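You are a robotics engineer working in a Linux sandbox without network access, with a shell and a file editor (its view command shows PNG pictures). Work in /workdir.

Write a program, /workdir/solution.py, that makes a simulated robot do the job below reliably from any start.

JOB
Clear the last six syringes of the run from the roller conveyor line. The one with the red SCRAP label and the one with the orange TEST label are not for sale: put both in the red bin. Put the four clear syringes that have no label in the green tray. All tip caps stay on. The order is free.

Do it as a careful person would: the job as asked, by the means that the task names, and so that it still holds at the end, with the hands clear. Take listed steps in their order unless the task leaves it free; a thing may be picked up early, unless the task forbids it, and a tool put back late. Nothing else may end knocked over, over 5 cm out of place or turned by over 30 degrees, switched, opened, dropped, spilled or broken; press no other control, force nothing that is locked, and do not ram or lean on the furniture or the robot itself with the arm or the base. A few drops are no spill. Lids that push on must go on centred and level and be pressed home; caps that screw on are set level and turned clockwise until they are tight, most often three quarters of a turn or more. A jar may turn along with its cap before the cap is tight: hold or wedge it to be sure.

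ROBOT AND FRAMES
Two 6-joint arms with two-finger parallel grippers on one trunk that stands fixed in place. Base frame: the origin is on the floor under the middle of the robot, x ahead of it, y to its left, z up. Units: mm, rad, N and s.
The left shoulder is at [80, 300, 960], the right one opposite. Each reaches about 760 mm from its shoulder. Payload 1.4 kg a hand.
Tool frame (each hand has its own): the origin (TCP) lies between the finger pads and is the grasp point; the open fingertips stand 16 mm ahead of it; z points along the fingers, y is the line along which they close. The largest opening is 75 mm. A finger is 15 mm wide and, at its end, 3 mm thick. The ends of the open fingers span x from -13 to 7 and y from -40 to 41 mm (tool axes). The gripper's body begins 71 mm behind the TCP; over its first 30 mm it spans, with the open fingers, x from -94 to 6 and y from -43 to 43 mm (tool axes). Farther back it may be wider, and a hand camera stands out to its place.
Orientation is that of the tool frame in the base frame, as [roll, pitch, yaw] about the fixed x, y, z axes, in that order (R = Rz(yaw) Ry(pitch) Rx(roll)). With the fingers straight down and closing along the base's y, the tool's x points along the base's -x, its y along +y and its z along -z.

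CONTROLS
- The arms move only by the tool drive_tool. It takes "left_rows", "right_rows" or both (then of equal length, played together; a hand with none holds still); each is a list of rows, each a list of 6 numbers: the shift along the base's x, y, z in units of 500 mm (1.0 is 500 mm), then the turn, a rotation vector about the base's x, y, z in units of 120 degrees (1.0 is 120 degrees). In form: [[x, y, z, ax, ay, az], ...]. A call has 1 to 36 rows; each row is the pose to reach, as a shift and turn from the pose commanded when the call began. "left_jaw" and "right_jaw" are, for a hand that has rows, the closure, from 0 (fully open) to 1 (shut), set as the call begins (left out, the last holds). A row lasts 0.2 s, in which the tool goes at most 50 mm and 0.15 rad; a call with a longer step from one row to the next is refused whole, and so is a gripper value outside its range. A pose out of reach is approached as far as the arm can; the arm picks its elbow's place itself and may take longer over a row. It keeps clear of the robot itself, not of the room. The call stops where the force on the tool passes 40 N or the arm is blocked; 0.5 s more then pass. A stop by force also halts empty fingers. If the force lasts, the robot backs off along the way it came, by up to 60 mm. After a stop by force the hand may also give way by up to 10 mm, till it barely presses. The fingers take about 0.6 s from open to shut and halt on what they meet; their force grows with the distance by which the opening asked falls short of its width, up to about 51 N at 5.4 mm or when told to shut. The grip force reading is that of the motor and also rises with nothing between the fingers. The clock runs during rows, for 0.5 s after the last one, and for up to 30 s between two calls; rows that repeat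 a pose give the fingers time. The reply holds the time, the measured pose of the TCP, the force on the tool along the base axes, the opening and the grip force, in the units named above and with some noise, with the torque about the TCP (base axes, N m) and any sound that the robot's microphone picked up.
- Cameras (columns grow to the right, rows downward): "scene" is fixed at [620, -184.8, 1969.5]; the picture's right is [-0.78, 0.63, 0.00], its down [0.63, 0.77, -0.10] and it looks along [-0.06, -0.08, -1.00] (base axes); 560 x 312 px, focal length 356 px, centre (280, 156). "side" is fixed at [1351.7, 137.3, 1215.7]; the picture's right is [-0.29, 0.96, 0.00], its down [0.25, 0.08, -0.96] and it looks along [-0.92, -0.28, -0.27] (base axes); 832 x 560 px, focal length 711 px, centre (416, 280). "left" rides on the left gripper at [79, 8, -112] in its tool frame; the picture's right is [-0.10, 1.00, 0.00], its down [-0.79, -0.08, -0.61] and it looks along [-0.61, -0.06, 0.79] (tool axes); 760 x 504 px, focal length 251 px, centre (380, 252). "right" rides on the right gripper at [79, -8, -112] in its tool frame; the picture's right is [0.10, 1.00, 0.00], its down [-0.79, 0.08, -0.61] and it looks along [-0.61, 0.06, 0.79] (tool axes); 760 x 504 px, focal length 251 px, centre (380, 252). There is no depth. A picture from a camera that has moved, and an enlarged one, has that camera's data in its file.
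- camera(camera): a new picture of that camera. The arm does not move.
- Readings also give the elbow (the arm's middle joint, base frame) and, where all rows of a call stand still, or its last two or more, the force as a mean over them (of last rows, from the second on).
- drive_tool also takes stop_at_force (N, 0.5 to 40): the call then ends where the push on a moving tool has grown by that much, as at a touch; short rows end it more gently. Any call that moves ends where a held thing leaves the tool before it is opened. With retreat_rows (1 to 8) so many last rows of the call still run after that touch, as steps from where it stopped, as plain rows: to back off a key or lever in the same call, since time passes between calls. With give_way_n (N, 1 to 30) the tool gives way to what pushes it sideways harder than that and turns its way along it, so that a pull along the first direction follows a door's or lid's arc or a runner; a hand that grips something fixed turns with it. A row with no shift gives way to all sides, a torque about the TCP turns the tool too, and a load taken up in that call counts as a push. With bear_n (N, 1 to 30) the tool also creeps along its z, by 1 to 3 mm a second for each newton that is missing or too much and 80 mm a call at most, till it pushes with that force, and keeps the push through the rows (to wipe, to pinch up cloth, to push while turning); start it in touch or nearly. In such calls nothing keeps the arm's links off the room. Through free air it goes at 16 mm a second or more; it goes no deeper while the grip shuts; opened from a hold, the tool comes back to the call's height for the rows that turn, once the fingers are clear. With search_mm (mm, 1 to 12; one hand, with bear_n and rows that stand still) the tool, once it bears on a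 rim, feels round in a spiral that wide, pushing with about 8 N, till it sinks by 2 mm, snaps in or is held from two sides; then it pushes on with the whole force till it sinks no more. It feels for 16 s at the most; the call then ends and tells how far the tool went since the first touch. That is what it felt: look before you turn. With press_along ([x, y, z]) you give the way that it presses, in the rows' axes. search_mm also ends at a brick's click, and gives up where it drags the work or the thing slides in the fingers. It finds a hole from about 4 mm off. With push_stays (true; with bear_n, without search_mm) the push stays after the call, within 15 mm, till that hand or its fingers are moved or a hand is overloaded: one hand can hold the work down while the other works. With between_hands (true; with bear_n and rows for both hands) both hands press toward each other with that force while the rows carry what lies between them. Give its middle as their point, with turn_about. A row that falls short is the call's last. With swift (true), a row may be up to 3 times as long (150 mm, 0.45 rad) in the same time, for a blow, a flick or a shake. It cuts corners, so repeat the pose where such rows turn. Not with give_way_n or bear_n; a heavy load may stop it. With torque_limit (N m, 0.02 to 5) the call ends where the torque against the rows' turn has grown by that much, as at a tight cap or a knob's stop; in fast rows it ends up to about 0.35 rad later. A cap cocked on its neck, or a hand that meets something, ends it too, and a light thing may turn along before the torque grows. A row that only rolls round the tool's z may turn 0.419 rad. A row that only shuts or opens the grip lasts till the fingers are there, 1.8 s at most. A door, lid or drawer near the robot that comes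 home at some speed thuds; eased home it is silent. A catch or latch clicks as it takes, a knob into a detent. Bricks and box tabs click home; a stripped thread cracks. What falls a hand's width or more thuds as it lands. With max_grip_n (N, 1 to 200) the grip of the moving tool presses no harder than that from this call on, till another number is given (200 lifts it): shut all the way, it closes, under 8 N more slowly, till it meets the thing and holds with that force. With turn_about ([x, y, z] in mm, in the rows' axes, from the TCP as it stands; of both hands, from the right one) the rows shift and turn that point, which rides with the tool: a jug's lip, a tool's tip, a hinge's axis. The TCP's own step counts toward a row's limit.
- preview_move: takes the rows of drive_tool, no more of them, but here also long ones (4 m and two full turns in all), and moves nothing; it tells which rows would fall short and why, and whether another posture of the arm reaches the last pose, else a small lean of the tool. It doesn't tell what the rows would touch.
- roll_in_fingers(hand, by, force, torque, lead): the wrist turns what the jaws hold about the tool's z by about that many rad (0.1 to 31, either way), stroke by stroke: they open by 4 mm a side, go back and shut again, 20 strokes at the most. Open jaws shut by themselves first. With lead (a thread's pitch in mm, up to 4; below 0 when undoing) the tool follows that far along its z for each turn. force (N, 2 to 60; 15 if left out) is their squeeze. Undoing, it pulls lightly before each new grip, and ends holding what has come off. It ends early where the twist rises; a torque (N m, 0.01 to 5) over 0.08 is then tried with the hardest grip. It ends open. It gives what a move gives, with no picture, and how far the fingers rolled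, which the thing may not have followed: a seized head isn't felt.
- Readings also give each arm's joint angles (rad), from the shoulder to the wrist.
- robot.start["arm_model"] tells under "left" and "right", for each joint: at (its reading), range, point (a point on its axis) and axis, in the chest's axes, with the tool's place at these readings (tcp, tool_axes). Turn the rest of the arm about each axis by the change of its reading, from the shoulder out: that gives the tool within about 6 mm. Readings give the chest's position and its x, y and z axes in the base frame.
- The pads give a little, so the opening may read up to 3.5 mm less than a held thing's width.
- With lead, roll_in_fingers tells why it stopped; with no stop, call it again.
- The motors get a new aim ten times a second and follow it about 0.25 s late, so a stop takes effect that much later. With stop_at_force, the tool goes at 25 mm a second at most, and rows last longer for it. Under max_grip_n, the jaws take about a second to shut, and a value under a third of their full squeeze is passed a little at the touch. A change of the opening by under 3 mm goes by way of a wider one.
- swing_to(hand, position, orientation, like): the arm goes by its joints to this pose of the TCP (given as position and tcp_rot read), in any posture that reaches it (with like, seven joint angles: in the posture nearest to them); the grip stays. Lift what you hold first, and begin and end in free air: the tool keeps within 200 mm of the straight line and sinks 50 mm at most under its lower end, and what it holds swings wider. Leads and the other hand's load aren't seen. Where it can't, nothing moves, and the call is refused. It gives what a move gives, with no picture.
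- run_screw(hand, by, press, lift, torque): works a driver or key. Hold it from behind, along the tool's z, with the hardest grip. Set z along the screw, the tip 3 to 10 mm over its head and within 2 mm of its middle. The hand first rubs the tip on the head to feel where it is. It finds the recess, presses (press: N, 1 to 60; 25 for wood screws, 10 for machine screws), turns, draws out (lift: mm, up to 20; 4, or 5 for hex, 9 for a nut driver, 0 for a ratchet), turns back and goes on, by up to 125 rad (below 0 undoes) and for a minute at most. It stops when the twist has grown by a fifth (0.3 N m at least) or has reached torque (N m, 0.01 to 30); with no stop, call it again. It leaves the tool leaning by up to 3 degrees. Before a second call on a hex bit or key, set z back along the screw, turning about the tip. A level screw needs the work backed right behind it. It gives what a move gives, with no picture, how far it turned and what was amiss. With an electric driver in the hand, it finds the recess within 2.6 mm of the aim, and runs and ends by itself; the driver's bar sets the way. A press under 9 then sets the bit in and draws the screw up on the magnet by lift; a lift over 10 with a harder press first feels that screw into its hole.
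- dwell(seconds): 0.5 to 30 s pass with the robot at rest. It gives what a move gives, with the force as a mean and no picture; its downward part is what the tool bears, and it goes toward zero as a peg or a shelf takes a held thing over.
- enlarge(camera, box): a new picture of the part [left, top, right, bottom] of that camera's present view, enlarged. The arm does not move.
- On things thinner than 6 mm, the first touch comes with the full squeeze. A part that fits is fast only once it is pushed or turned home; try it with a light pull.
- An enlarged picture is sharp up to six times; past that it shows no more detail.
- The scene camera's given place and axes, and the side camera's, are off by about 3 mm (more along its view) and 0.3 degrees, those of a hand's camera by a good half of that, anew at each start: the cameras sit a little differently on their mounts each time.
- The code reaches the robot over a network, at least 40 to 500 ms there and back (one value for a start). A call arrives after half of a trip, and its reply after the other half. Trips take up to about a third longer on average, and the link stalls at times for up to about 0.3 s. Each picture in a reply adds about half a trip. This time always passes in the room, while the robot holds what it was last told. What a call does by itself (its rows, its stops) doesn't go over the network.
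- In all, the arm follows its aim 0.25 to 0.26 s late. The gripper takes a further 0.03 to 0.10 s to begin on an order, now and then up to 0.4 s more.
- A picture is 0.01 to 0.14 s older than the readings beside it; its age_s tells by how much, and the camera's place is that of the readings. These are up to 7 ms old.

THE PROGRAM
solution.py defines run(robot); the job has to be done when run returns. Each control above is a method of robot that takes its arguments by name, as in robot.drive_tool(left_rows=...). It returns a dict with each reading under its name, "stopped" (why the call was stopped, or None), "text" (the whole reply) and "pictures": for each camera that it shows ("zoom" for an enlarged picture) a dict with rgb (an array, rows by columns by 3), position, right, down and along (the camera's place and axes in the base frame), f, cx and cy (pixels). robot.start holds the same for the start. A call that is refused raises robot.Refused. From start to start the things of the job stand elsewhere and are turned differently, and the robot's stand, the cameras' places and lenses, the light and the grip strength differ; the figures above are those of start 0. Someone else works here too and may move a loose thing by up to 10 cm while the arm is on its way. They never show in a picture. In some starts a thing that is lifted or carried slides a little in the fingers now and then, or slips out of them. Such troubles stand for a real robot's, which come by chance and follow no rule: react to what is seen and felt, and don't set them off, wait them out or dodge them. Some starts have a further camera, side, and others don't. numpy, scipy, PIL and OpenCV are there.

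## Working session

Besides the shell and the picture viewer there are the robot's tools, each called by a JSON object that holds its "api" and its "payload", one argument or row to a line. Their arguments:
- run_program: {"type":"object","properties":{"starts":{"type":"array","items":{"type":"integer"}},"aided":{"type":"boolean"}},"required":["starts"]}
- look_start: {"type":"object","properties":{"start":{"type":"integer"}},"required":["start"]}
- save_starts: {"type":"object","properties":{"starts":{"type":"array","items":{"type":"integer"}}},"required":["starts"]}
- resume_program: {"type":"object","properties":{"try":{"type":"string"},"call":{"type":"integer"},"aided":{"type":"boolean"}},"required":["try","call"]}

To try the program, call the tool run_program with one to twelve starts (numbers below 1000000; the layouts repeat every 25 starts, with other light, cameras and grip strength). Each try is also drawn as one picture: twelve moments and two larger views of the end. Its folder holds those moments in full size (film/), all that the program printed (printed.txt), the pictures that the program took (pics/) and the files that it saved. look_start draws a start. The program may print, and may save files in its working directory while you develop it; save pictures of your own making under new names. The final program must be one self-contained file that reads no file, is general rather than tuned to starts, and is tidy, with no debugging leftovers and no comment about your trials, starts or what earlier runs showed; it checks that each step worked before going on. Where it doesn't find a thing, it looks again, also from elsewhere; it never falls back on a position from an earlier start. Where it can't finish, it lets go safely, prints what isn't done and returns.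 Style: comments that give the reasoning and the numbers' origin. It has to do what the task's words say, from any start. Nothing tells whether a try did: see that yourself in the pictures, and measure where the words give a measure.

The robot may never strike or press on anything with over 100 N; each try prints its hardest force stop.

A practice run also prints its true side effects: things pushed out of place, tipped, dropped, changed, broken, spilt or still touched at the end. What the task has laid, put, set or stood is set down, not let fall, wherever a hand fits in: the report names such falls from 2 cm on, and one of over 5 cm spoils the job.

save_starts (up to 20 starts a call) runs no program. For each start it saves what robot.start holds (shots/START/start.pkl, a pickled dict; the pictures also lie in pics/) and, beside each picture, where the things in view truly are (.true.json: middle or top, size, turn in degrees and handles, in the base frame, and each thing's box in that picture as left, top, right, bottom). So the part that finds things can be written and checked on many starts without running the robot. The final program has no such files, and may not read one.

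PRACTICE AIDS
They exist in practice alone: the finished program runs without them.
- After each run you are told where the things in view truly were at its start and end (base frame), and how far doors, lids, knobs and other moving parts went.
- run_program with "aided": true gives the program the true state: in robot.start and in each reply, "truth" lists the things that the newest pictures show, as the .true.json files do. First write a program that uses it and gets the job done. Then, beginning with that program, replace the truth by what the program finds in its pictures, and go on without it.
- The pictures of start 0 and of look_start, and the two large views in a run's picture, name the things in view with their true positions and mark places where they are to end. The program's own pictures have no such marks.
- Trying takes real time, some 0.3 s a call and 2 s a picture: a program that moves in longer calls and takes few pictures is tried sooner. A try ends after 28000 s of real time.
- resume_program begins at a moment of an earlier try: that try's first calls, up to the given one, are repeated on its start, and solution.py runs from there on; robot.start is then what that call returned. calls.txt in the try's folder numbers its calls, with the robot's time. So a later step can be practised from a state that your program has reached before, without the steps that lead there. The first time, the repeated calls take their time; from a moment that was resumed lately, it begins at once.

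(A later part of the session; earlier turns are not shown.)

{"api": "run_program", "payload": {
  "starts": [758200,196313,162150,785113,157792,567972,618556,205308,724688,253482,708163,488101]
}}

```text
start 758200: the program ran to its end; ended at 414 s after 277 calls; force stops 0; side effects: none; picture: runs/060_start758200/film.png
truly, at the start (base frame, mm): syringe middle [770.0, -316.0, 890.0], turned 45.0 degrees; syringe tray middle [683.0, -89.0, 872.0], turned 115.0 degrees; syringe middle [680.0, -405.0, 890.0], turned 45.0 degrees; syringe middle [634.0, -450.0, 890.0], turned 45.0 degrees; syringe middle [589.0, -495.0, 890.0], turned 45.0 degrees; test syringe middle [722.0, -357.0, 890.0], turned -135.0 degrees; reject bin middle [573.0, 42.0, 897.0], turned 135.0 degrees; scrap syringe middle [542.0, -537.0, 890.0], turned -135.0 degrees; sponge middle [530.0, 219.0, 876.0]; tip cap middle [543.0, -448.0, 891.0], turned 45.0 degrees; tip cap middle [495.0, -490.0, 890.0], turned -135.0 degrees; tip cap middle [587.0, -403.0, 891.0], turned 45.0 degrees; tip cap middle [633.0, -359.0, 891.0], turned 45.0 degrees; tip cap middle [675.0, -311.0, 890.0], turned -135.0 degrees; roller chain middle [641.0, -434.0, 879.0], slid to -0.0 (shut -4.0, open 36.0); syringe plunger middle [604.0, -510.0, 890.0], slid to 0.0 (shut 0.0, open 66.0)
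truly, at the end (base frame, mm): syringe middle [671.0, -41.0, 875.0], turned 117.0 degrees; syringe tray middle [683.0, -89.0, 872.0], turned 115.0 degrees; syringe middle [682.0, -65.0, 876.0], turned 7.0 degrees; syringe middle [695.0, -96.0, 877.0], turned -45.0 degrees; syringe middle [712.0, -126.0, 878.0], turned 116.0 degrees; test syringe middle [563.0, 69.0, 875.0], turned -38.0 degrees; reject bin middle [573.0, 42.0, 897.0], turned 135.0 degrees; scrap syringe middle [587.0, 47.0, 875.0], turned -44.0 degrees; sponge middle [530.0, 219.0, 876.0]; syringe plunger middle [578.0, 85.0, 876.0], slid to 0.0 (shut 0.0, open 66.0); tip cap middle [519.0, 21.0, 872.0], turned -38.0 degrees; syringe plunger middle [601.0, 62.0, 876.0], slid to -0.0 (shut 0.0, open 66.0); tip cap middle [541.0, -1.0, 872.0], turned -44.0 degrees; kitchen scale middle [746.0, 350.0, 869.0], turned 135.0 degrees; kitchen scale tare button middle [768.0, 450.0, 879.0], slid to -0.0 (shut 0.0, open 2.0); tip cap middle [612.0, -72.0, 873.0], turned 117.0 degrees
truly, parts that move: roller chain slides from -4 (shut) to 36 (open) mm: -0 at the start, -0 to -0 on the way, -0 at the end; syringe plunger slides from 0 (shut) to 66 (open) mm: 0 at the start, 0 to 0 on the way, -0 at the end; kitchen scale tare button slides from 0 (shut) to 2 (open) mm: -0 at the start, -0 to -0 on the way, -0 at the end; conveyor emergency stop slides from 0 (shut) to 8 (open) mm: 0 at the start, 0 to 0 on the way, 0 at the end
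Done: 4 of 4 syringes seen in the green tray.
Done: 2 of 2 syringes seen in the red bin.

start 196313: the program ran to its end; ended at 423 s after 274 calls; force stops 0; side effects: none; picture: runs/060_start196313/film.png
truly, at the start (base frame, mm): syringe middle [770.0, -316.0, 890.0], turned 45.0 degrees; syringe tray middle [659.0, -92.0, 870.0], turned 135.0 degrees; syringe middle [680.0, -405.0, 890.0], turned 45.0 degrees; syringe middle [634.0, -450.0, 890.0], turned 45.0 degrees; syringe middle [589.0, -495.0, 890.0], turned 45.0 degrees; test syringe middle [722.0, -357.0, 890.0], turned -135.0 degrees; reject bin middle [497.0, 47.0, 897.0], turned -145.0 degrees; scrap syringe middle [542.0, -537.0, 890.0], turned -135.0 degrees; sponge middle [530.0, 219.0, 876.0]; tip cap middle [543.0, -448.0, 891.0], turned 45.0 degrees; tip cap middle [495.0, -490.0, 890.0], turned -135.0 degrees; tip cap middle [587.0, -403.0, 891.0], turned 45.0 degrees; tip cap middle [633.0, -359.0, 891.0], turned 45.0 degrees; roller chain middle [641.0, -434.0, 879.0], slid to -0.0 (shut -4.0, open 36.0); tip cap middle [675.0, -311.0, 890.0], turned -135.0 degrees; syringe plunger middle [604.0, -510.0, 890.0], slid to 0.0 (shut 0.0, open 66.0)
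truly, at the end (base frame, mm): syringe middle [703.0, -121.0, 875.0], turned 136.0 degrees; syringe tray middle [661.0, -93.0, 870.0], turned 135.0 degrees; syringe middle [659.0, -75.0, 875.0], turned 130.0 degrees; syringe middle [632.0, -54.0, 875.0], turned 133.0 degrees; syringe middle [685.0, -101.0, 875.0], turned 137.0 degrees; test syringe middle [498.0, 65.0, 875.0], turned 37.0 degrees; reject bin middle [497.0, 47.0, 897.0], turned -145.0 degrees; scrap syringe middle [523.0, 81.0, 875.0], turned 33.0 degrees; sponge middle [530.0, 219.0, 876.0]; syringe plunger middle [511.0, 99.0, 876.0], slid to -0.0 (shut 0.0, open 66.0); syringe plunger middle [488.0, 83.0, 876.0], slid to 0.0 (shut 0.0, open 66.0); tip cap middle [558.0, 25.0, 872.0], turned 33.0 degrees; tip cap middle [531.0, 8.0, 872.0], turned 37.0 degrees; kitchen scale middle [746.0, 350.0, 869.0], turned 135.0 degrees; tip cap middle [586.0, -101.0, 872.0], turned 133.0 degrees; kitchen scale tare button middle [768.0, 450.0, 879.0], slid to -0.0 (shut 0.0, open 2.0)
truly, parts that move: roller chain slides from -4 (shut) to 36 (open) mm: -0 at the start, -0 to -0 on the way, -0 at the end; syringe plunger slides from 0 (shut) to 66 (open) mm: 0 at the start, 0 to 0 on the way, 0 at the end; kitchen scale tare button slides from 0 (shut) to 2 (open) mm: -0 at the start, -0 to -0 on the way, -0 at the end; conveyor emergency stop slides from 0 (shut) to 8 (open) mm: 0 at the start, 0 to 0 on the way, 0 at the end
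Done: 4 of 4 syringes seen in the green tray.
Done: 2 of 2 syringes seen in the red bin.

start 162150: the program ran to its end; ended at 349 s after 239 calls; force stops 0; side effects: none; picture: runs/060_start162150/film.png
truly, at the start (base frame, mm): syringe middle [770.0, -316.0, 890.0], turned 45.0 degrees; syringe tray middle [683.0, -89.0, 872.0], turned 115.0 degrees; syringe middle [680.0, -405.0, 890.0], turned 45.0 degrees; syringe middle [634.0, -450.0, 890.0], turned 45.0 degrees; syringe middle [589.0, -495.0, 890.0], turned 45.0 degrees; test syringe middle [722.0, -357.0, 890.0], turned -135.0 degrees; reject bin middle [573.0, 42.0, 897.0], turned 135.0 degrees; scrap syringe middle [542.0, -537.0, 890.0], turned -135.0 degrees; sponge middle [530.0, 219.0, 876.0]; tip cap middle [543.0, -448.0, 891.0], turned 45.0 degrees; tip cap middle [495.0, -490.0, 890.0], turned -135.0 degrees; tip cap middle [587.0, -403.0, 891.0], turned 45.0 degrees; tip cap middle [633.0, -359.0, 891.0], turned 45.0 degrees; roller chain middle [641.0, -434.0, 879.0], slid to -0.0 (shut -4.0, open 36.0); tip cap middle [675.0, -311.0, 890.0], turned -135.0 degrees; syringe plunger middle [604.0, -510.0, 890.0], slid to 0.0 (shut 0.0, open 66.0)
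truly, at the end (base frame, mm): syringe middle [668.0, -38.0, 875.0], turned 116.0 degrees; syringe tray middle [683.0, -89.0, 872.0], turned 115.0 degrees; syringe middle [681.0, -65.0, 876.0], turned 111.0 degrees; syringe middle [699.0, -94.0, 877.0], turned 109.0 degrees; syringe middle [714.0, -125.0, 877.0], turned 115.0 degrees; test syringe middle [580.0, 54.0, 875.0], turned -41.0 degrees; reject bin middle [573.0, 42.0, 897.0], turned 135.0 degrees; scrap syringe middle [606.0, 26.0, 875.0], turned -45.0 degrees; sponge middle [530.0, 219.0, 876.0]; syringe plunger middle [594.0, 69.0, 876.0], slid to -0.0 (shut 0.0, open 66.0); tip cap middle [536.0, 4.0, 872.0], turned -41.0 degrees; syringe plunger middle [621.0, 41.0, 876.0], slid to -0.0 (shut 0.0, open 66.0); kitchen scale middle [746.0, 350.0, 869.0], turned 135.0 degrees; tip cap middle [561.0, -22.0, 872.0], turned -45.0 degrees; tip cap middle [609.0, -68.0, 873.0], turned 116.0 degrees; tip cap middle [622.0, -95.0, 873.0], turned 111.0 degrees
truly, parts that move: roller chain slides from -4 (shut) to 36 (open) mm: -0 at the start, -0 to -0 on the way, -0 at the end; syringe plunger slides from 0 (shut) to 66 (open) mm: 0 at the start, 0 to 0 on the way, -0 at the end; conveyor emergency stop slides from 0 (shut) to 8 (open) mm: 0 at the start, 0 to 0 on the way, 0 at the end; kitchen scale tare button slides from 0 (shut) to 2 (open) mm: -0 at the start, -0 to -0 on the way, -0 at the end; speed dial turns from 0 (shut) to 100 (open) degrees: 50 at the start, 50 to 50 on the way, 50 at the end
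Done: 4 of 4 syringes seen in the green tray.
Done: 2 of 2 syringes seen in the red bin.

start 785113: the program ran to its end; ended at 381 s after 254 calls; force stops 0; side effects: none; picture: runs/060_start785113/film.png
truly, at the start (base frame, mm): syringe middle [770.0, -316.0, 890.0], turned 45.0 degrees; syringe tray middle [659.0, -92.0, 870.0], turned 135.0 degrees; syringe middle [680.0, -405.0, 890.0], turned 45.0 degrees; syringe middle [634.0, -450.0, 890.0], turned 45.0 degrees; syringe middle [589.0, -495.0, 890.0], turned 45.0 degrees; test syringe middle [722.0, -357.0, 890.0], turned -135.0 degrees; reject bin middle [497.0, 47.0, 897.0], turned -145.0 degrees; scrap syringe middle [542.0, -537.0, 890.0], turned -135.0 degrees; sponge middle [530.0, 219.0, 876.0]; tip cap middle [543.0, -448.0, 891.0], turned 45.0 degrees; tip cap middle [495.0, -490.0, 890.0], turned -135.0 degrees; tip cap middle [587.0, -403.0, 891.0], turned 45.0 degrees; tip cap middle [633.0, -359.0, 891.0], turned 45.0 degrees; tip cap middle [675.0, -311.0, 890.0], turned -135.0 degrees; roller chain middle [641.0, -434.0, 879.0], slid to -0.0 (shut -4.0, open 36.0); syringe plunger middle [604.0, -510.0, 890.0], slid to 0.0 (shut 0.0, open 66.0)
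truly, at the end (base frame, mm): syringe middle [704.0, -123.0, 875.0], turned 136.0 degrees; syringe tray middle [659.0, -92.0, 870.0], turned 135.0 degrees; syringe middle [657.0, -77.0, 875.0], turned 133.0 degrees; syringe middle [631.0, -53.0, 875.0], turned 133.0 degrees; syringe middle [678.0, -100.0, 875.0], turned 136.0 degrees; test syringe middle [491.0, 54.0, 875.0], turned 37.0 degrees; reject bin middle [497.0, 47.0, 897.0], turned -145.0 degrees; scrap syringe middle [516.0, 73.0, 875.0], turned 33.0 degrees; sponge middle [530.0, 219.0, 876.0]; syringe plunger middle [504.0, 90.0, 876.0], slid to -0.0 (shut 0.0, open 66.0); syringe plunger middle [479.0, 71.0, 876.0], slid to 0.0 (shut 0.0, open 66.0); tip cap middle [554.0, 18.0, 872.0], turned 33.0 degrees; tip cap middle [528.0, 0.0, 872.0], turned 37.0 degrees; kitchen scale middle [746.0, 350.0, 869.0], turned 135.0 degrees; tip cap middle [584.0, -100.0, 872.0], turned 133.0 degrees; tip cap middle [609.0, -122.0, 872.0], turned 133.0 degrees
truly, parts that move: roller chain slides from -4 (shut) to 36 (open) mm: -0 at the start, -0 to -0 on the way, -0 at the end; syringe plunger slides from 0 (shut) to 66 (open) mm: 0 at the start, 0 to 0 on the way, 0 at the end; conveyor emergency stop slides from 0 (shut) to 8 (open) mm: 0 at the start, 0 to 0 on the way, 0 at the end; kitchen scale tare button slides from 0 (shut) to 2 (open) mm: -0 at the start, -0 to -0 on the way, -0 at the end
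Done: 4 of 4 syringes seen in the green tray.
Done: 2 of 2 syringes seen in the red bin.

start 157792: the program ran to its end; ended at 294 s after 206 calls; force stops 0; side effects: none; picture: runs/060_start157792/film.png
truly, at the start (base frame, mm): syringe middle [521.0, -568.0, 890.0], turned 0.0 degrees; syringe tray middle [640.0, -359.0, 870.0], turned 88.0 degrees; syringe middle [394.0, -567.0, 890.0], turned 0.0 degrees; syringe middle [331.0, -566.0, 890.0], turned 0.0 degrees; syringe middle [267.0, -567.0, 890.0], turned 0.0 degrees; test syringe middle [458.0, -563.0, 890.0], turned 180.0 degrees; reject bin middle [635.0, -175.0, 897.0], turned 90.0 degrees; scrap syringe middle [204.0, -563.0, 890.0], turned 180.0 degrees; syringe plunger middle [204.0, -584.0, 890.0], slid to -0.0 (shut 0.0, open 66.0); tip cap middle [203.0, -497.0, 890.0], turned 180.0 degrees; tip cap middle [267.0, -501.0, 891.0], turned 0.0 degrees; syringe plunger middle [267.0, -588.0, 890.0], slid to 0.0 (shut 0.0, open 66.0); tip cap middle [331.0, -500.0, 891.0], turned 0.0 degrees; syringe plunger middle [331.0, -587.0, 890.0], slid to 0.0 (shut 0.0, open 66.0); roller chain middle [346.0, -560.0, 879.0], slid to -0.0 (shut -4.0, open 36.0); tip cap middle [394.0, -501.0, 891.0], turned 0.0 degrees
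truly, at the end (base frame, mm): syringe middle [649.0, -381.0, 875.0], turned 92.0 degrees; syringe tray middle [640.0, -357.0, 870.0], turned 88.0 degrees; syringe middle [651.0, -344.0, 875.0], turned 84.0 degrees; syringe middle [652.0, -304.0, 875.0], turned 80.0 degrees; syringe middle [649.0, -411.0, 875.0], turned 90.0 degrees; test syringe middle [650.0, -160.0, 875.0], turned -88.0 degrees; reject bin middle [635.0, -175.0, 897.0], turned 90.0 degrees; scrap syringe middle [647.0, -197.0, 875.0], turned -85.0 degrees; tip cap middle [584.0, -159.0, 872.0], turned -88.0 degrees; tip cap middle [582.0, -204.0, 872.0], turned -85.0 degrees; tip cap middle [586.0, -302.0, 872.0], turned 80.0 degrees
truly, parts that move: syringe plunger slides from 0 (shut) to 66 (open) mm: -0 at the start, -0 to -0 on the way, 0 at the end; roller chain slides from -4 (shut) to 36 (open) mm: -0 at the start, -0 to -0 on the way, -0 at the end; speed dial turns from 0 (shut) to 100 (open) degrees: 50 at the start, 50 to 50 on the way, 50 at the end; conveyor emergency stop slides from 0 (shut) to 8 (open) mm: 0 at the start, 0 to 0 on the way, 0 at the end
Done: 4 of 4 syringes seen in the green tray.
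Done: 2 of 2 syringes seen in the red bin.

start 567972: the program ran to its end; ended at 305 s after 206 calls; force stops 0; side effects: none; picture: runs/060_start567972/film.png
truly, at the start (base frame, mm): syringe middle [521.0, -568.0, 890.0], turned 0.0 degrees; syringe tray middle [600.0, -331.0, 870.0], turned -168.0 degrees; syringe middle [394.0, -567.0, 890.0], turned 0.0 degrees; syringe middle [331.0, -566.0, 890.0], turned 0.0 degrees; syringe middle [267.0, -567.0, 890.0], turned 0.0 degrees; test syringe middle [458.0, -563.0, 890.0], turned 180.0 degrees; reject bin middle [586.0, -118.0, 897.0], turned -175.0 degrees; scrap syringe middle [204.0, -563.0, 890.0], turned 180.0 degrees; tip cap middle [203.0, -497.0, 890.0], turned 180.0 degrees; syringe plunger middle [204.0, -584.0, 890.0], slid to -0.0 (shut 0.0, open 66.0); tip cap middle [267.0, -501.0, 891.0], turned 0.0 degrees; syringe plunger middle [267.0, -588.0, 890.0], slid to 0.0 (shut 0.0, open 66.0); tip cap middle [331.0, -500.0, 891.0], turned 0.0 degrees; syringe plunger middle [331.0, -587.0, 890.0], slid to 0.0 (shut 0.0, open 66.0); roller chain middle [346.0, -560.0, 879.0], slid to -0.0 (shut -4.0, open 36.0); tip cap middle [394.0, -501.0, 891.0], turned 0.0 degrees
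truly, at the end (base frame, mm): syringe middle [551.0, -351.0, 875.0], turned 13.0 degrees; syringe tray middle [599.0, -331.0, 870.0], turned -168.0 degrees; syringe middle [585.0, -342.0, 875.0], turned 10.0 degrees; syringe middle [618.0, -337.0, 875.0], turned 10.0 degrees; syringe middle [653.0, -331.0, 875.0], turned 14.0 degrees; test syringe middle [621.0, -101.0, 875.0], turned 16.0 degrees; reject bin middle [585.0, -118.0, 897.0], turned -175.0 degrees; scrap syringe middle [585.0, -136.0, 875.0], turned -176.0 degrees; tip cap middle [540.0, -286.0, 872.0], turned 13.0 degrees; tip cap middle [582.0, -70.0, 872.0], turned -176.0 degrees; syringe plunger middle [586.0, -157.0, 876.0], slid to -0.0 (shut 0.0, open 66.0); tip cap middle [572.0, -277.0, 872.0], turned 10.0 degrees; syringe plunger middle [620.0, -80.0, 876.0], slid to -0.0 (shut 0.0, open 66.0); tip cap middle [626.0, -167.0, 872.0], turned 16.0 degrees; tip cap middle [605.0, -272.0, 872.0], turned 10.0 degrees; syringe plunger middle [554.0, -371.0, 876.0], slid to -0.0 (shut 0.0, open 66.0)
truly, parts that move: syringe plunger slides from 0 (shut) to 66 (open) mm: -0 at the start, -0 to -0 on the way, -0 at the end; roller chain slides from -4 (shut) to 36 (open) mm: -0 at the start, -0 to -0 on the way, -0 at the end; conveyor emergency stop slides from 0 (shut) to 8 (open) mm: 0 at the start, 0 to 0 on the way, 0 at the end; speed dial turns from 0 (shut) to 100 (open) degrees: 50 at the start, 50 to 50 on the way, 50 at the end
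Done: 4 of 4 syringes seen in the green tray.
Done: 2 of 2 syringes seen in the red bin.

start 618556: the program ran to its end; ended at 293 s after 201 calls; force stops 0; side effects: none; picture: runs/060_start618556/film.png
truly, at the start (base frame, mm): syringe middle [471.0, -568.0, 890.0], turned 0.0 degrees; syringe tray middle [568.0, -341.0, 870.0], turned 2.0 degrees; syringe middle [344.0, -567.0, 890.0], turned 0.0 degrees; syringe middle [281.0, -566.0, 890.0], turned 0.0 degrees; syringe middle [217.0, -567.0, 890.0], turned 0.0 degrees; test syringe middle [408.0, -563.0, 890.0], turned 180.0 degrees; reject bin middle [585.0, -175.0, 897.0], turned 90.0 degrees; scrap syringe middle [154.0, -563.0, 890.0], turned 180.0 degrees; tip cap middle [153.0, -497.0, 890.0], turned 180.0 degrees; syringe plunger middle [154.0, -584.0, 890.0], slid to -0.0 (shut 0.0, open 66.0); tip cap middle [217.0, -501.0, 891.0], turned 0.0 degrees; syringe plunger middle [217.0, -588.0, 890.0], slid to 0.0 (shut 0.0, open 66.0); tip cap middle [281.0, -500.0, 891.0], turned 0.0 degrees; syringe plunger middle [281.0, -587.0, 890.0], slid to 0.0 (shut 0.0, open 66.0); roller chain middle [296.0, -560.0, 879.0], slid to -0.0 (shut -4.0, open 36.0); tip cap middle [344.0, -501.0, 891.0], turned 0.0 degrees
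truly, at the end (base frame, mm): syringe middle [554.0, -353.0, 875.0], turned 3.0 degrees; syringe tray middle [569.0, -341.0, 870.0], turned 2.0 degrees; syringe middle [520.0, -351.0, 875.0], turned 1.0 degrees; syringe middle [591.0, -333.0, 875.0], turned 179.0 degrees; syringe middle [621.0, -350.0, 875.0], turned 5.0 degrees; test syringe middle [598.0, -164.0, 875.0], turned -87.0 degrees; reject bin middle [585.0, -175.0, 897.0], turned 90.0 degrees; scrap syringe middle [598.0, -208.0, 875.0], turned -92.0 degrees; tip cap middle [532.0, -159.0, 872.0], turned -87.0 degrees; tip cap middle [532.0, -207.0, 872.0], turned -92.0 degrees; tip cap middle [517.0, -285.0, 872.0], turned 1.0 degrees; tip cap middle [553.0, -287.0, 872.0], turned 3.0 degrees; syringe plunger middle [520.0, -372.0, 876.0], slid to 0.0 (shut 0.0, open 66.0); syringe plunger middle [619.0, -166.0, 876.0], slid to -0.0 (shut 0.0, open 66.0); sponge middle [680.0, -20.0, 876.0]; syringe plunger middle [619.0, -209.0, 876.0], slid to -0.0 (shut 0.0, open 66.0)
truly, parts that move: syringe plunger slides from 0 (shut) to 66 (open) mm: -0 at the start, -0 to -0 on the way, -0 at the end; roller chain slides from -4 (shut) to 36 (open) mm: -0 at the start, -0 to -0 on the way, -0 at the end; speed dial turns from 0 (shut) to 100 (open) degrees: 50 at the start, 50 to 50 on the way, 50 at the end; conveyor emergency stop slides from 0 (shut) to 8 (open) mm: 0 at the start, 0 to 0 on the way, 0 at the end
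Done: 4 of 4 syringes seen in the green tray.
Done: 2 of 2 syringes seen in the red bin.

start 205308: the program ran to its end; ended at 333 s after 217 calls; force stops 0; side effects: none; picture: runs/060_start205308/film.png
truly, at the start (base frame, mm): syringe middle [521.0, -568.0, 890.0], turned 0.0 degrees; syringe tray middle [613.0, -341.0, 870.0], turned 106.0 degrees; syringe middle [394.0, -567.0, 890.0], turned 0.0 degrees; syringe middle [331.0, -566.0, 890.0], turned 0.0 degrees; syringe middle [267.0, -567.0, 890.0], turned 0.0 degrees; test syringe middle [458.0, -563.0, 890.0], turned 180.0 degrees; reject bin middle [635.0, -175.0, 897.0], turned 90.0 degrees; scrap syringe middle [204.0, -563.0, 890.0], turned 180.0 degrees; tip cap middle [203.0, -497.0, 890.0], turned 180.0 degrees; syringe plunger middle [204.0, -584.0, 890.0], slid to -0.0 (shut 0.0, open 66.0); tip cap middle [267.0, -501.0, 891.0], turned 0.0 degrees; syringe plunger middle [267.0, -588.0, 890.0], slid to 0.0 (shut 0.0, open 66.0); tip cap middle [331.0, -500.0, 891.0], turned 0.0 degrees; syringe plunger middle [331.0, -587.0, 890.0], slid to 0.0 (shut 0.0, open 66.0); roller chain middle [346.0, -560.0, 879.0], slid to -0.0 (shut -4.0, open 36.0); tip cap middle [394.0, -501.0, 891.0], turned 0.0 degrees
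truly, at the end (base frame, mm): syringe middle [625.0, -353.0, 875.0], turned 108.0 degrees; syringe tray middle [613.0, -341.0, 870.0], turned 106.0 degrees; syringe middle [616.0, -322.0, 875.0], turned 105.0 degrees; syringe middle [606.0, -293.0, 875.0], turned 105.0 degrees; syringe middle [636.0, -387.0, 875.0], turned 108.0 degrees; test syringe middle [645.0, -166.0, 875.0], turned -85.0 degrees; reject bin middle [635.0, -175.0, 897.0], turned 90.0 degrees; scrap syringe middle [647.0, -209.0, 875.0], turned -93.0 degrees; tip cap middle [579.0, -171.0, 872.0], turned -85.0 degrees; tip cap middle [581.0, -205.0, 872.0], turned -92.0 degrees; tip cap middle [542.0, -311.0, 872.0], turned 105.0 degrees; tip cap middle [553.0, -341.0, 872.0], turned 105.0 degrees
truly, parts that move: syringe plunger slides from 0 (shut) to 66 (open) mm: -0 at the start, -0 to -0 on the way, -0 at the end; roller chain slides from -4 (shut) to 36 (open) mm: -0 at the start, -0 to -0 on the way, -0 at the end; conveyor emergency stop slides from 0 (shut) to 8 (open) mm: 0 at the start, 0 to 0 on the way, 0 at the end; speed dial turns from 0 (shut) to 100 (open) degrees: 50 at the start, 50 to 50 on the way, 50 at the end
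Done: 4 of 4 syringes seen in the green tray.
Done: 2 of 2 syringes seen in the red bin.

start 724688: the program ran to its end; ended at 410 s after 273 calls; force stops 0; side effects: none; picture: runs/060_start724688/film.png
truly, at the start (base frame, mm): syringe middle [770.0, -316.0, 890.0], turned 45.0 degrees; syringe tray middle [659.0, -92.0, 870.0], turned 135.0 degrees; syringe middle [680.0, -405.0, 890.0], turned 45.0 degrees; syringe middle [634.0, -450.0, 890.0], turned 45.0 degrees; syringe middle [589.0, -495.0, 890.0], turned 45.0 degrees; test syringe middle [722.0, -357.0, 890.0], turned -135.0 degrees; reject bin middle [497.0, 47.0, 897.0], turned -145.0 degrees; scrap syringe middle [542.0, -537.0, 890.0], turned -135.0 degrees; sponge middle [530.0, 219.0, 876.0]; tip cap middle [543.0, -448.0, 891.0], turned 45.0 degrees; tip cap middle [495.0, -490.0, 890.0], turned -135.0 degrees; tip cap middle [587.0, -403.0, 891.0], turned 45.0 degrees; tip cap middle [633.0, -359.0, 891.0], turned 45.0 degrees; roller chain middle [641.0, -434.0, 879.0], slid to -0.0 (shut -4.0, open 36.0); tip cap middle [675.0, -311.0, 890.0], turned -135.0 degrees; syringe plunger middle [604.0, -510.0, 890.0], slid to 0.0 (shut 0.0, open 66.0)
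truly, at the end (base frame, mm): syringe middle [697.0, -116.0, 875.0], turned 136.0 degrees; syringe tray middle [657.0, -89.0, 870.0], turned 135.0 degrees; syringe middle [654.0, -72.0, 875.0], turned 133.0 degrees; syringe middle [631.0, -48.0, 875.0], turned 131.0 degrees; syringe middle [675.0, -94.0, 875.0], turned 135.0 degrees; test syringe middle [488.0, 56.0, 875.0], turned 35.0 degrees; reject bin middle [496.0, 46.0, 897.0], turned -146.0 degrees; scrap syringe middle [518.0, 74.0, 875.0], turned 33.0 degrees; sponge middle [530.0, 219.0, 876.0]; syringe plunger middle [506.0, 91.0, 876.0], slid to -0.0 (shut 0.0, open 66.0); syringe plunger middle [476.0, 73.0, 876.0], slid to 0.0 (shut 0.0, open 66.0); tip cap middle [555.0, 19.0, 872.0], turned 33.0 degrees; tip cap middle [524.0, 1.0, 872.0], turned 35.0 degrees; kitchen scale middle [746.0, 350.0, 869.0], turned 135.0 degrees; tip cap middle [583.0, -94.0, 872.0], turned 131.0 degrees; syringe plunger middle [646.0, -33.0, 876.0], slid to -0.0 (shut 0.0, open 66.0)
truly, parts that move: roller chain slides from -4 (shut) to 36 (open) mm: -0 at the start, -0 to -0 on the way, -0 at the end; syringe plunger slides from 0 (shut) to 66 (open) mm: 0 at the start, 0 to 0 on the way, -0 at the end; conveyor emergency stop slides from 0 (shut) to 8 (open) mm: 0 at the start, 0 to 0 on the way, 0 at the end; kitchen scale tare button slides from 0 (shut) to 2 (open) mm: -0 at the start, -0 to -0 on the way, -0 at the end
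Done: 4 of 4 syringes seen in the green tray.
Done: 2 of 2 syringes seen in the red bin.

start 253482: the program ran to its end; ended at 302 s after 204 calls; force stops 0; side effects: none; picture: runs/060_start253482/film.png
truly, at the start (base frame, mm): syringe middle [471.0, -568.0, 890.0], turned 0.0 degrees; syringe tray middle [585.0, -330.0, 870.0], turned 90.0 degrees; syringe middle [344.0, -567.0, 890.0], turned 0.0 degrees; syringe middle [281.0, -566.0, 890.0], turned 0.0 degrees; syringe middle [217.0, -567.0, 890.0], turned 0.0 degrees; test syringe middle [408.0, -563.0, 890.0], turned 180.0 degrees; reject bin middle [567.0, -170.0, 897.0], turned 98.0 degrees; scrap syringe middle [154.0, -563.0, 890.0], turned 180.0 degrees; tip cap middle [153.0, -497.0, 890.0], turned 180.0 degrees; syringe plunger middle [154.0, -584.0, 890.0], slid to -0.0 (shut 0.0, open 66.0); tip cap middle [217.0, -501.0, 891.0], turned 0.0 degrees; syringe plunger middle [217.0, -588.0, 890.0], slid to 0.0 (shut 0.0, open 66.0); tip cap middle [281.0, -500.0, 891.0], turned 0.0 degrees; syringe plunger middle [281.0, -587.0, 890.0], slid to 0.0 (shut 0.0, open 66.0); roller chain middle [296.0, -560.0, 879.0], slid to -0.0 (shut -4.0, open 36.0); tip cap middle [344.0, -501.0, 891.0], turned 0.0 degrees
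truly, at the end (base frame, mm): syringe middle [598.0, -347.0, 875.0], turned 91.0 degrees; syringe tray middle [585.0, -330.0, 870.0], turned 90.0 degrees; syringe middle [593.0, -317.0, 875.0], turned 88.0 degrees; syringe middle [591.0, -276.0, 875.0], turned 83.0 degrees; syringe middle [594.0, -376.0, 875.0], turned 91.0 degrees; test syringe middle [578.0, -144.0, 875.0], turned -82.0 degrees; reject bin middle [567.0, -170.0, 897.0], turned 98.0 degrees; scrap syringe middle [582.0, -173.0, 875.0], turned -81.0 degrees; tip cap middle [513.0, -153.0, 872.0], turned -82.0 degrees; tip cap middle [517.0, -184.0, 872.0], turned -81.0 degrees; tip cap middle [525.0, -277.0, 872.0], turned 82.0 degrees; tip cap middle [527.0, -315.0, 872.0], turned 88.0 degrees; syringe plunger middle [599.0, -141.0, 876.0], slid to -0.0 (shut 0.0, open 66.0); syringe plunger middle [602.0, -169.0, 876.0], slid to -0.0 (shut 0.0, open 66.0); tip cap middle [532.0, -347.0, 872.0], turned 91.0 degrees; sponge middle [680.0, -20.0, 876.0]
truly, parts that move: syringe plunger slides from 0 (shut) to 66 (open) mm: -0 at the start, -0 to -0 on the way, -0 at the end; roller chain slides from -4 (shut) to 36 (open) mm: -0 at the start, -0 to -0 on the way, -0 at the end; conveyor emergency stop slides from 0 (shut) to 8 (open) mm: 0 at the start, 0 to 0 on the way, 0 at the end; speed dial turns from 0 (shut) to 100 (open) degrees: 50 at the start, 50 to 50 on the way, 50 at the end
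Done: 4 of 4 syringes seen in the green tray.
Done: 2 of 2 syringes seen in the red bin.

start 708163: the program ran to its end; ended at 389 s after 267 calls; force stops 0; side effects: none; picture: runs/060_start708163/film.png
truly, at the start (base frame, mm): syringe middle [770.0, -316.0, 890.0], turned 45.0 degrees; syringe tray middle [659.0, -92.0, 870.0], turned 135.0 degrees; syringe middle [680.0, -405.0, 890.0], turned 45.0 degrees; syringe middle [634.0, -450.0, 890.0], turned 45.0 degrees; syringe middle [589.0, -495.0, 890.0], turned 45.0 degrees; test syringe middle [722.0, -357.0, 890.0], turned -135.0 degrees; reject bin middle [497.0, 47.0, 897.0], turned -145.0 degrees; scrap syringe middle [542.0, -537.0, 890.0], turned -135.0 degrees; sponge middle [530.0, 219.0, 876.0]; tip cap middle [543.0, -448.0, 891.0], turned 45.0 degrees; tip cap middle [495.0, -490.0, 890.0], turned -135.0 degrees; tip cap middle [587.0, -403.0, 891.0], turned 45.0 degrees; tip cap middle [633.0, -359.0, 891.0], turned 45.0 degrees; roller chain middle [641.0, -434.0, 879.0], slid to -0.0 (shut -4.0, open 36.0); tip cap middle [675.0, -311.0, 890.0], turned -135.0 degrees; syringe plunger middle [604.0, -510.0, 890.0], slid to 0.0 (shut 0.0, open 66.0)
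truly, at the end (base frame, mm): syringe middle [705.0, -125.0, 875.0], turned 133.0 degrees; syringe tray middle [661.0, -93.0, 870.0], turned 135.0 degrees; syringe middle [655.0, -75.0, 875.0], turned 132.0 degrees; syringe middle [634.0, -53.0, 875.0], turned 130.0 degrees; syringe middle [678.0, -97.0, 875.0], turned 136.0 degrees; test syringe middle [500.0, 64.0, 875.0], turned 44.0 degrees; reject bin middle [497.0, 47.0, 897.0], turned -145.0 degrees; scrap syringe middle [524.0, 82.0, 875.0], turned 40.0 degrees; sponge middle [530.0, 219.0, 876.0]; syringe plunger middle [510.0, 98.0, 876.0], slid to 0.0 (shut 0.0, open 66.0); syringe plunger middle [486.0, 79.0, 876.0], slid to 0.0 (shut 0.0, open 66.0); tip cap middle [566.0, 31.0, 872.0], turned 40.0 degrees; tip cap middle [545.0, 16.0, 872.0], turned 44.0 degrees; kitchen scale middle [746.0, 350.0, 869.0], turned 135.0 degrees; tip cap middle [588.0, -100.0, 872.0], turned 130.0 degrees; tip cap middle [608.0, -121.0, 872.0], turned 132.0 degrees
truly, parts that move: roller chain slides from -4 (shut) to 36 (open) mm: -0 at the start, -0 to -0 on the way, -0 at the end; syringe plunger slides from 0 (shut) to 66 (open) mm: 0 at the start, 0 to 0 on the way, 0 at the end; conveyor emergency stop slides from 0 (shut) to 8 (open) mm: 0 at the start, 0 to 0 on the way, 0 at the end; kitchen scale tare button slides from 0 (shut) to 2 (open) mm: -0 at the start, -0 to -0 on the way, -0 at the end
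Done: 4 of 4 syringes seen in the green tray.
Done: 2 of 2 syringes seen in the red bin.

start 488101: the program ran to its end; ended at 362 s after 202 calls; force stops 0; side effects: none; picture: runs/060_start488101/film.png
truly, at the start (base frame, mm): syringe middle [521.0, -568.0, 890.0], turned 0.0 degrees; syringe tray middle [636.0, -345.0, 870.0], turned 179.0 degrees; syringe middle [394.0, -567.0, 890.0], turned 0.0 degrees; syringe middle [331.0, -566.0, 890.0], turned 0.0 degrees; syringe middle [267.0, -567.0, 890.0], turned 0.0 degrees; test syringe middle [458.0, -563.0, 890.0], turned 180.0 degrees; reject bin middle [635.0, -175.0, 897.0], turned 90.0 degrees; scrap syringe middle [204.0, -563.0, 890.0], turned 180.0 degrees; syringe plunger middle [204.0, -584.0, 890.0], slid to -0.0 (shut 0.0, open 66.0); tip cap middle [203.0, -497.0, 890.0], turned 180.0 degrees; syringe plunger middle [267.0, -588.0, 890.0], slid to 0.0 (shut 0.0, open 66.0); tip cap middle [267.0, -501.0, 891.0], turned 0.0 degrees; syringe plunger middle [331.0, -587.0, 890.0], slid to 0.0 (shut 0.0, open 66.0); tip cap middle [331.0, -500.0, 891.0], turned 0.0 degrees; roller chain middle [346.0, -560.0, 879.0], slid to -0.0 (shut -4.0, open 36.0); syringe plunger middle [394.0, -588.0, 890.0], slid to -0.0 (shut 0.0, open 66.0)
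truly, at the end (base frame, mm): syringe middle [617.0, -330.0, 875.0], turned -179.0 degrees; syringe tray middle [636.0, -345.0, 870.0], turned 179.0 degrees; syringe middle [589.0, -335.0, 875.0], turned 175.0 degrees; syringe middle [658.0, -338.0, 875.0], turned 172.0 degrees; syringe middle [685.0, -360.0, 875.0], turned 2.0 degrees; test syringe middle [648.0, -145.0, 875.0], turned -86.0 degrees; reject bin middle [635.0, -175.0, 897.0], turned 90.0 degrees; scrap syringe middle [648.0, -178.0, 875.0], turned -101.0 degrees; tip cap middle [582.0, -144.0, 872.0], turned -86.0 degrees; tip cap middle [583.0, -167.0, 872.0], turned -101.0 degrees
truly, parts that move: syringe plunger slides from 0 (shut) to 66 (open) mm: -0 at the start, -0 to -0 on the way, -0 at the end; roller chain slides from -4 (shut) to 36 (open) mm: -0 at the start, -0 to -0 on the way, -0 at the end; conveyor emergency stop slides from 0 (shut) to 8 (open) mm: 0 at the start, 0 to 0 on the way, 0 at the end; speed dial turns from 0 (shut) to 100 (open) degrees: 50 at the start, 50 to 50 on the way, 50 at the end
Done: 4 of 4 syringes seen in the green tray.
Done: 2 of 2 syringes seen in the red bin.
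```

View /workdir/runs/060_start758200/film.png

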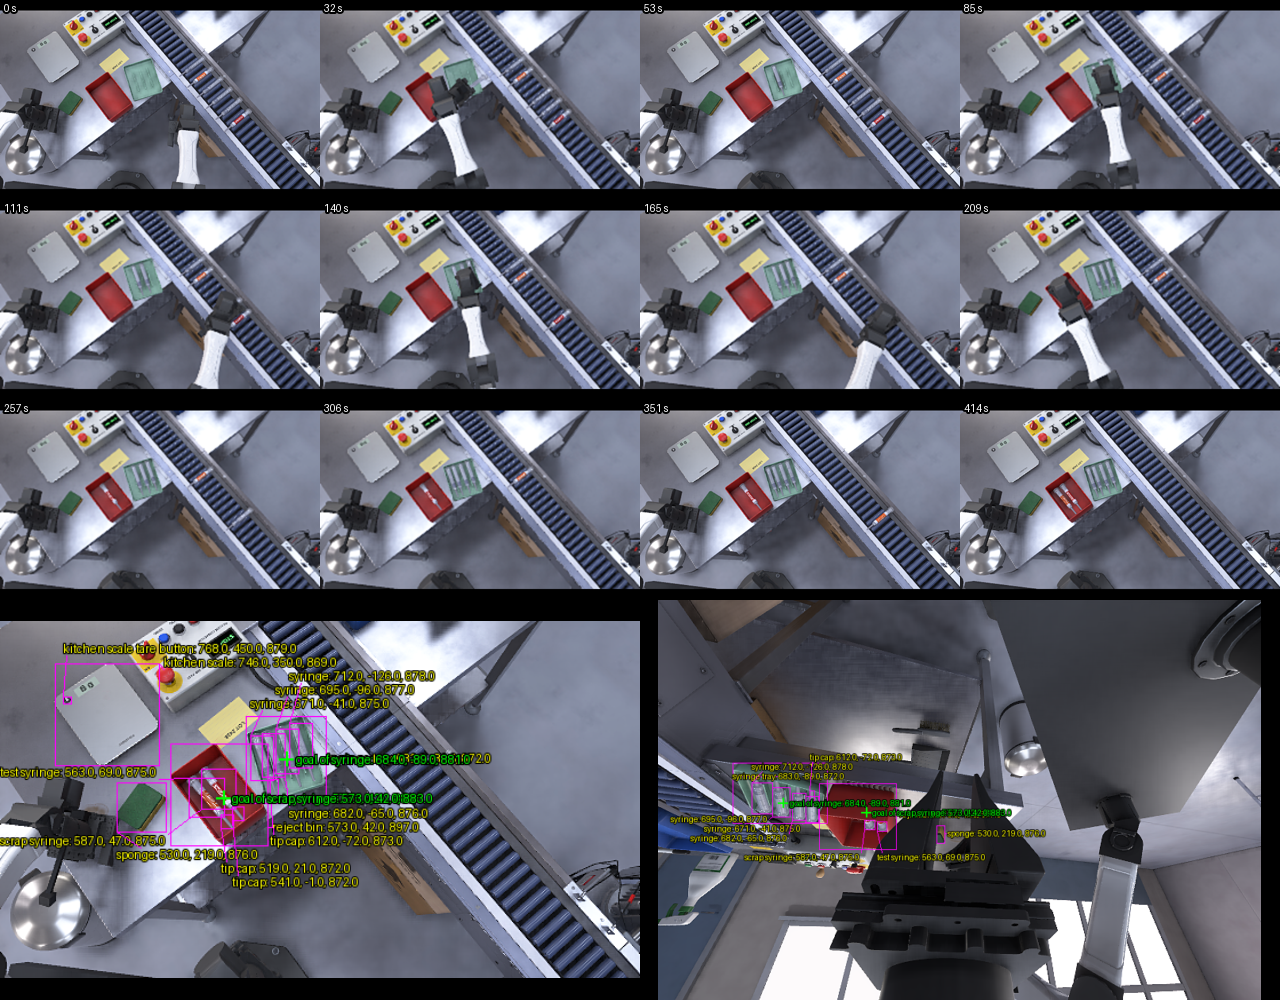

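```bash
cd /workdir; grep -c Backing runs/060*/printed.txt; ls runs/060_start758200/film; ls runs/060_start758200/pics | tail -24 | tr '\n' ' '
```

```text
runs/060_start157792/printed.txt:0
runs/060_start162150/printed.txt:0
runs/060_start196313/printed.txt:0
runs/060_start205308/printed.txt:0
runs/060_start253482/printed.txt:0
runs/060_start488101/printed.txt:0
runs/060_start567972/printed.txt:0
runs/060_start618556/printed.txt:0
runs/060_start708163/printed.txt:0
runs/060_start724688/printed.txt:0
runs/060_start758200/printed.txt:0
runs/060_start785113/printed.txt:0
00_0s.png
01_32s.png
02_53s.png
03_85s.png
04_111s.png
05_140s.png
06_165s.png
07_209s.png
08_257s.png
09_306s.png
10_351s.png
11_414s.png
286_right.json 286_right.png 290_right.json 290_right.png 301_scene.json 301_scene.png 302_zoom.json 302_zoom.png 303_zoom.json 303_zoom.png 304_zoom.json 304_zoom.png 305_zoom.json 305_zoom.png 306_zoom.json 306_zoom.png 307_zoom.json 307_zoom.png 308_zoom.json 308_zoom.png 309_zoom.json 309_zoom.png 310_zoom.json 310_zoom.png 
```

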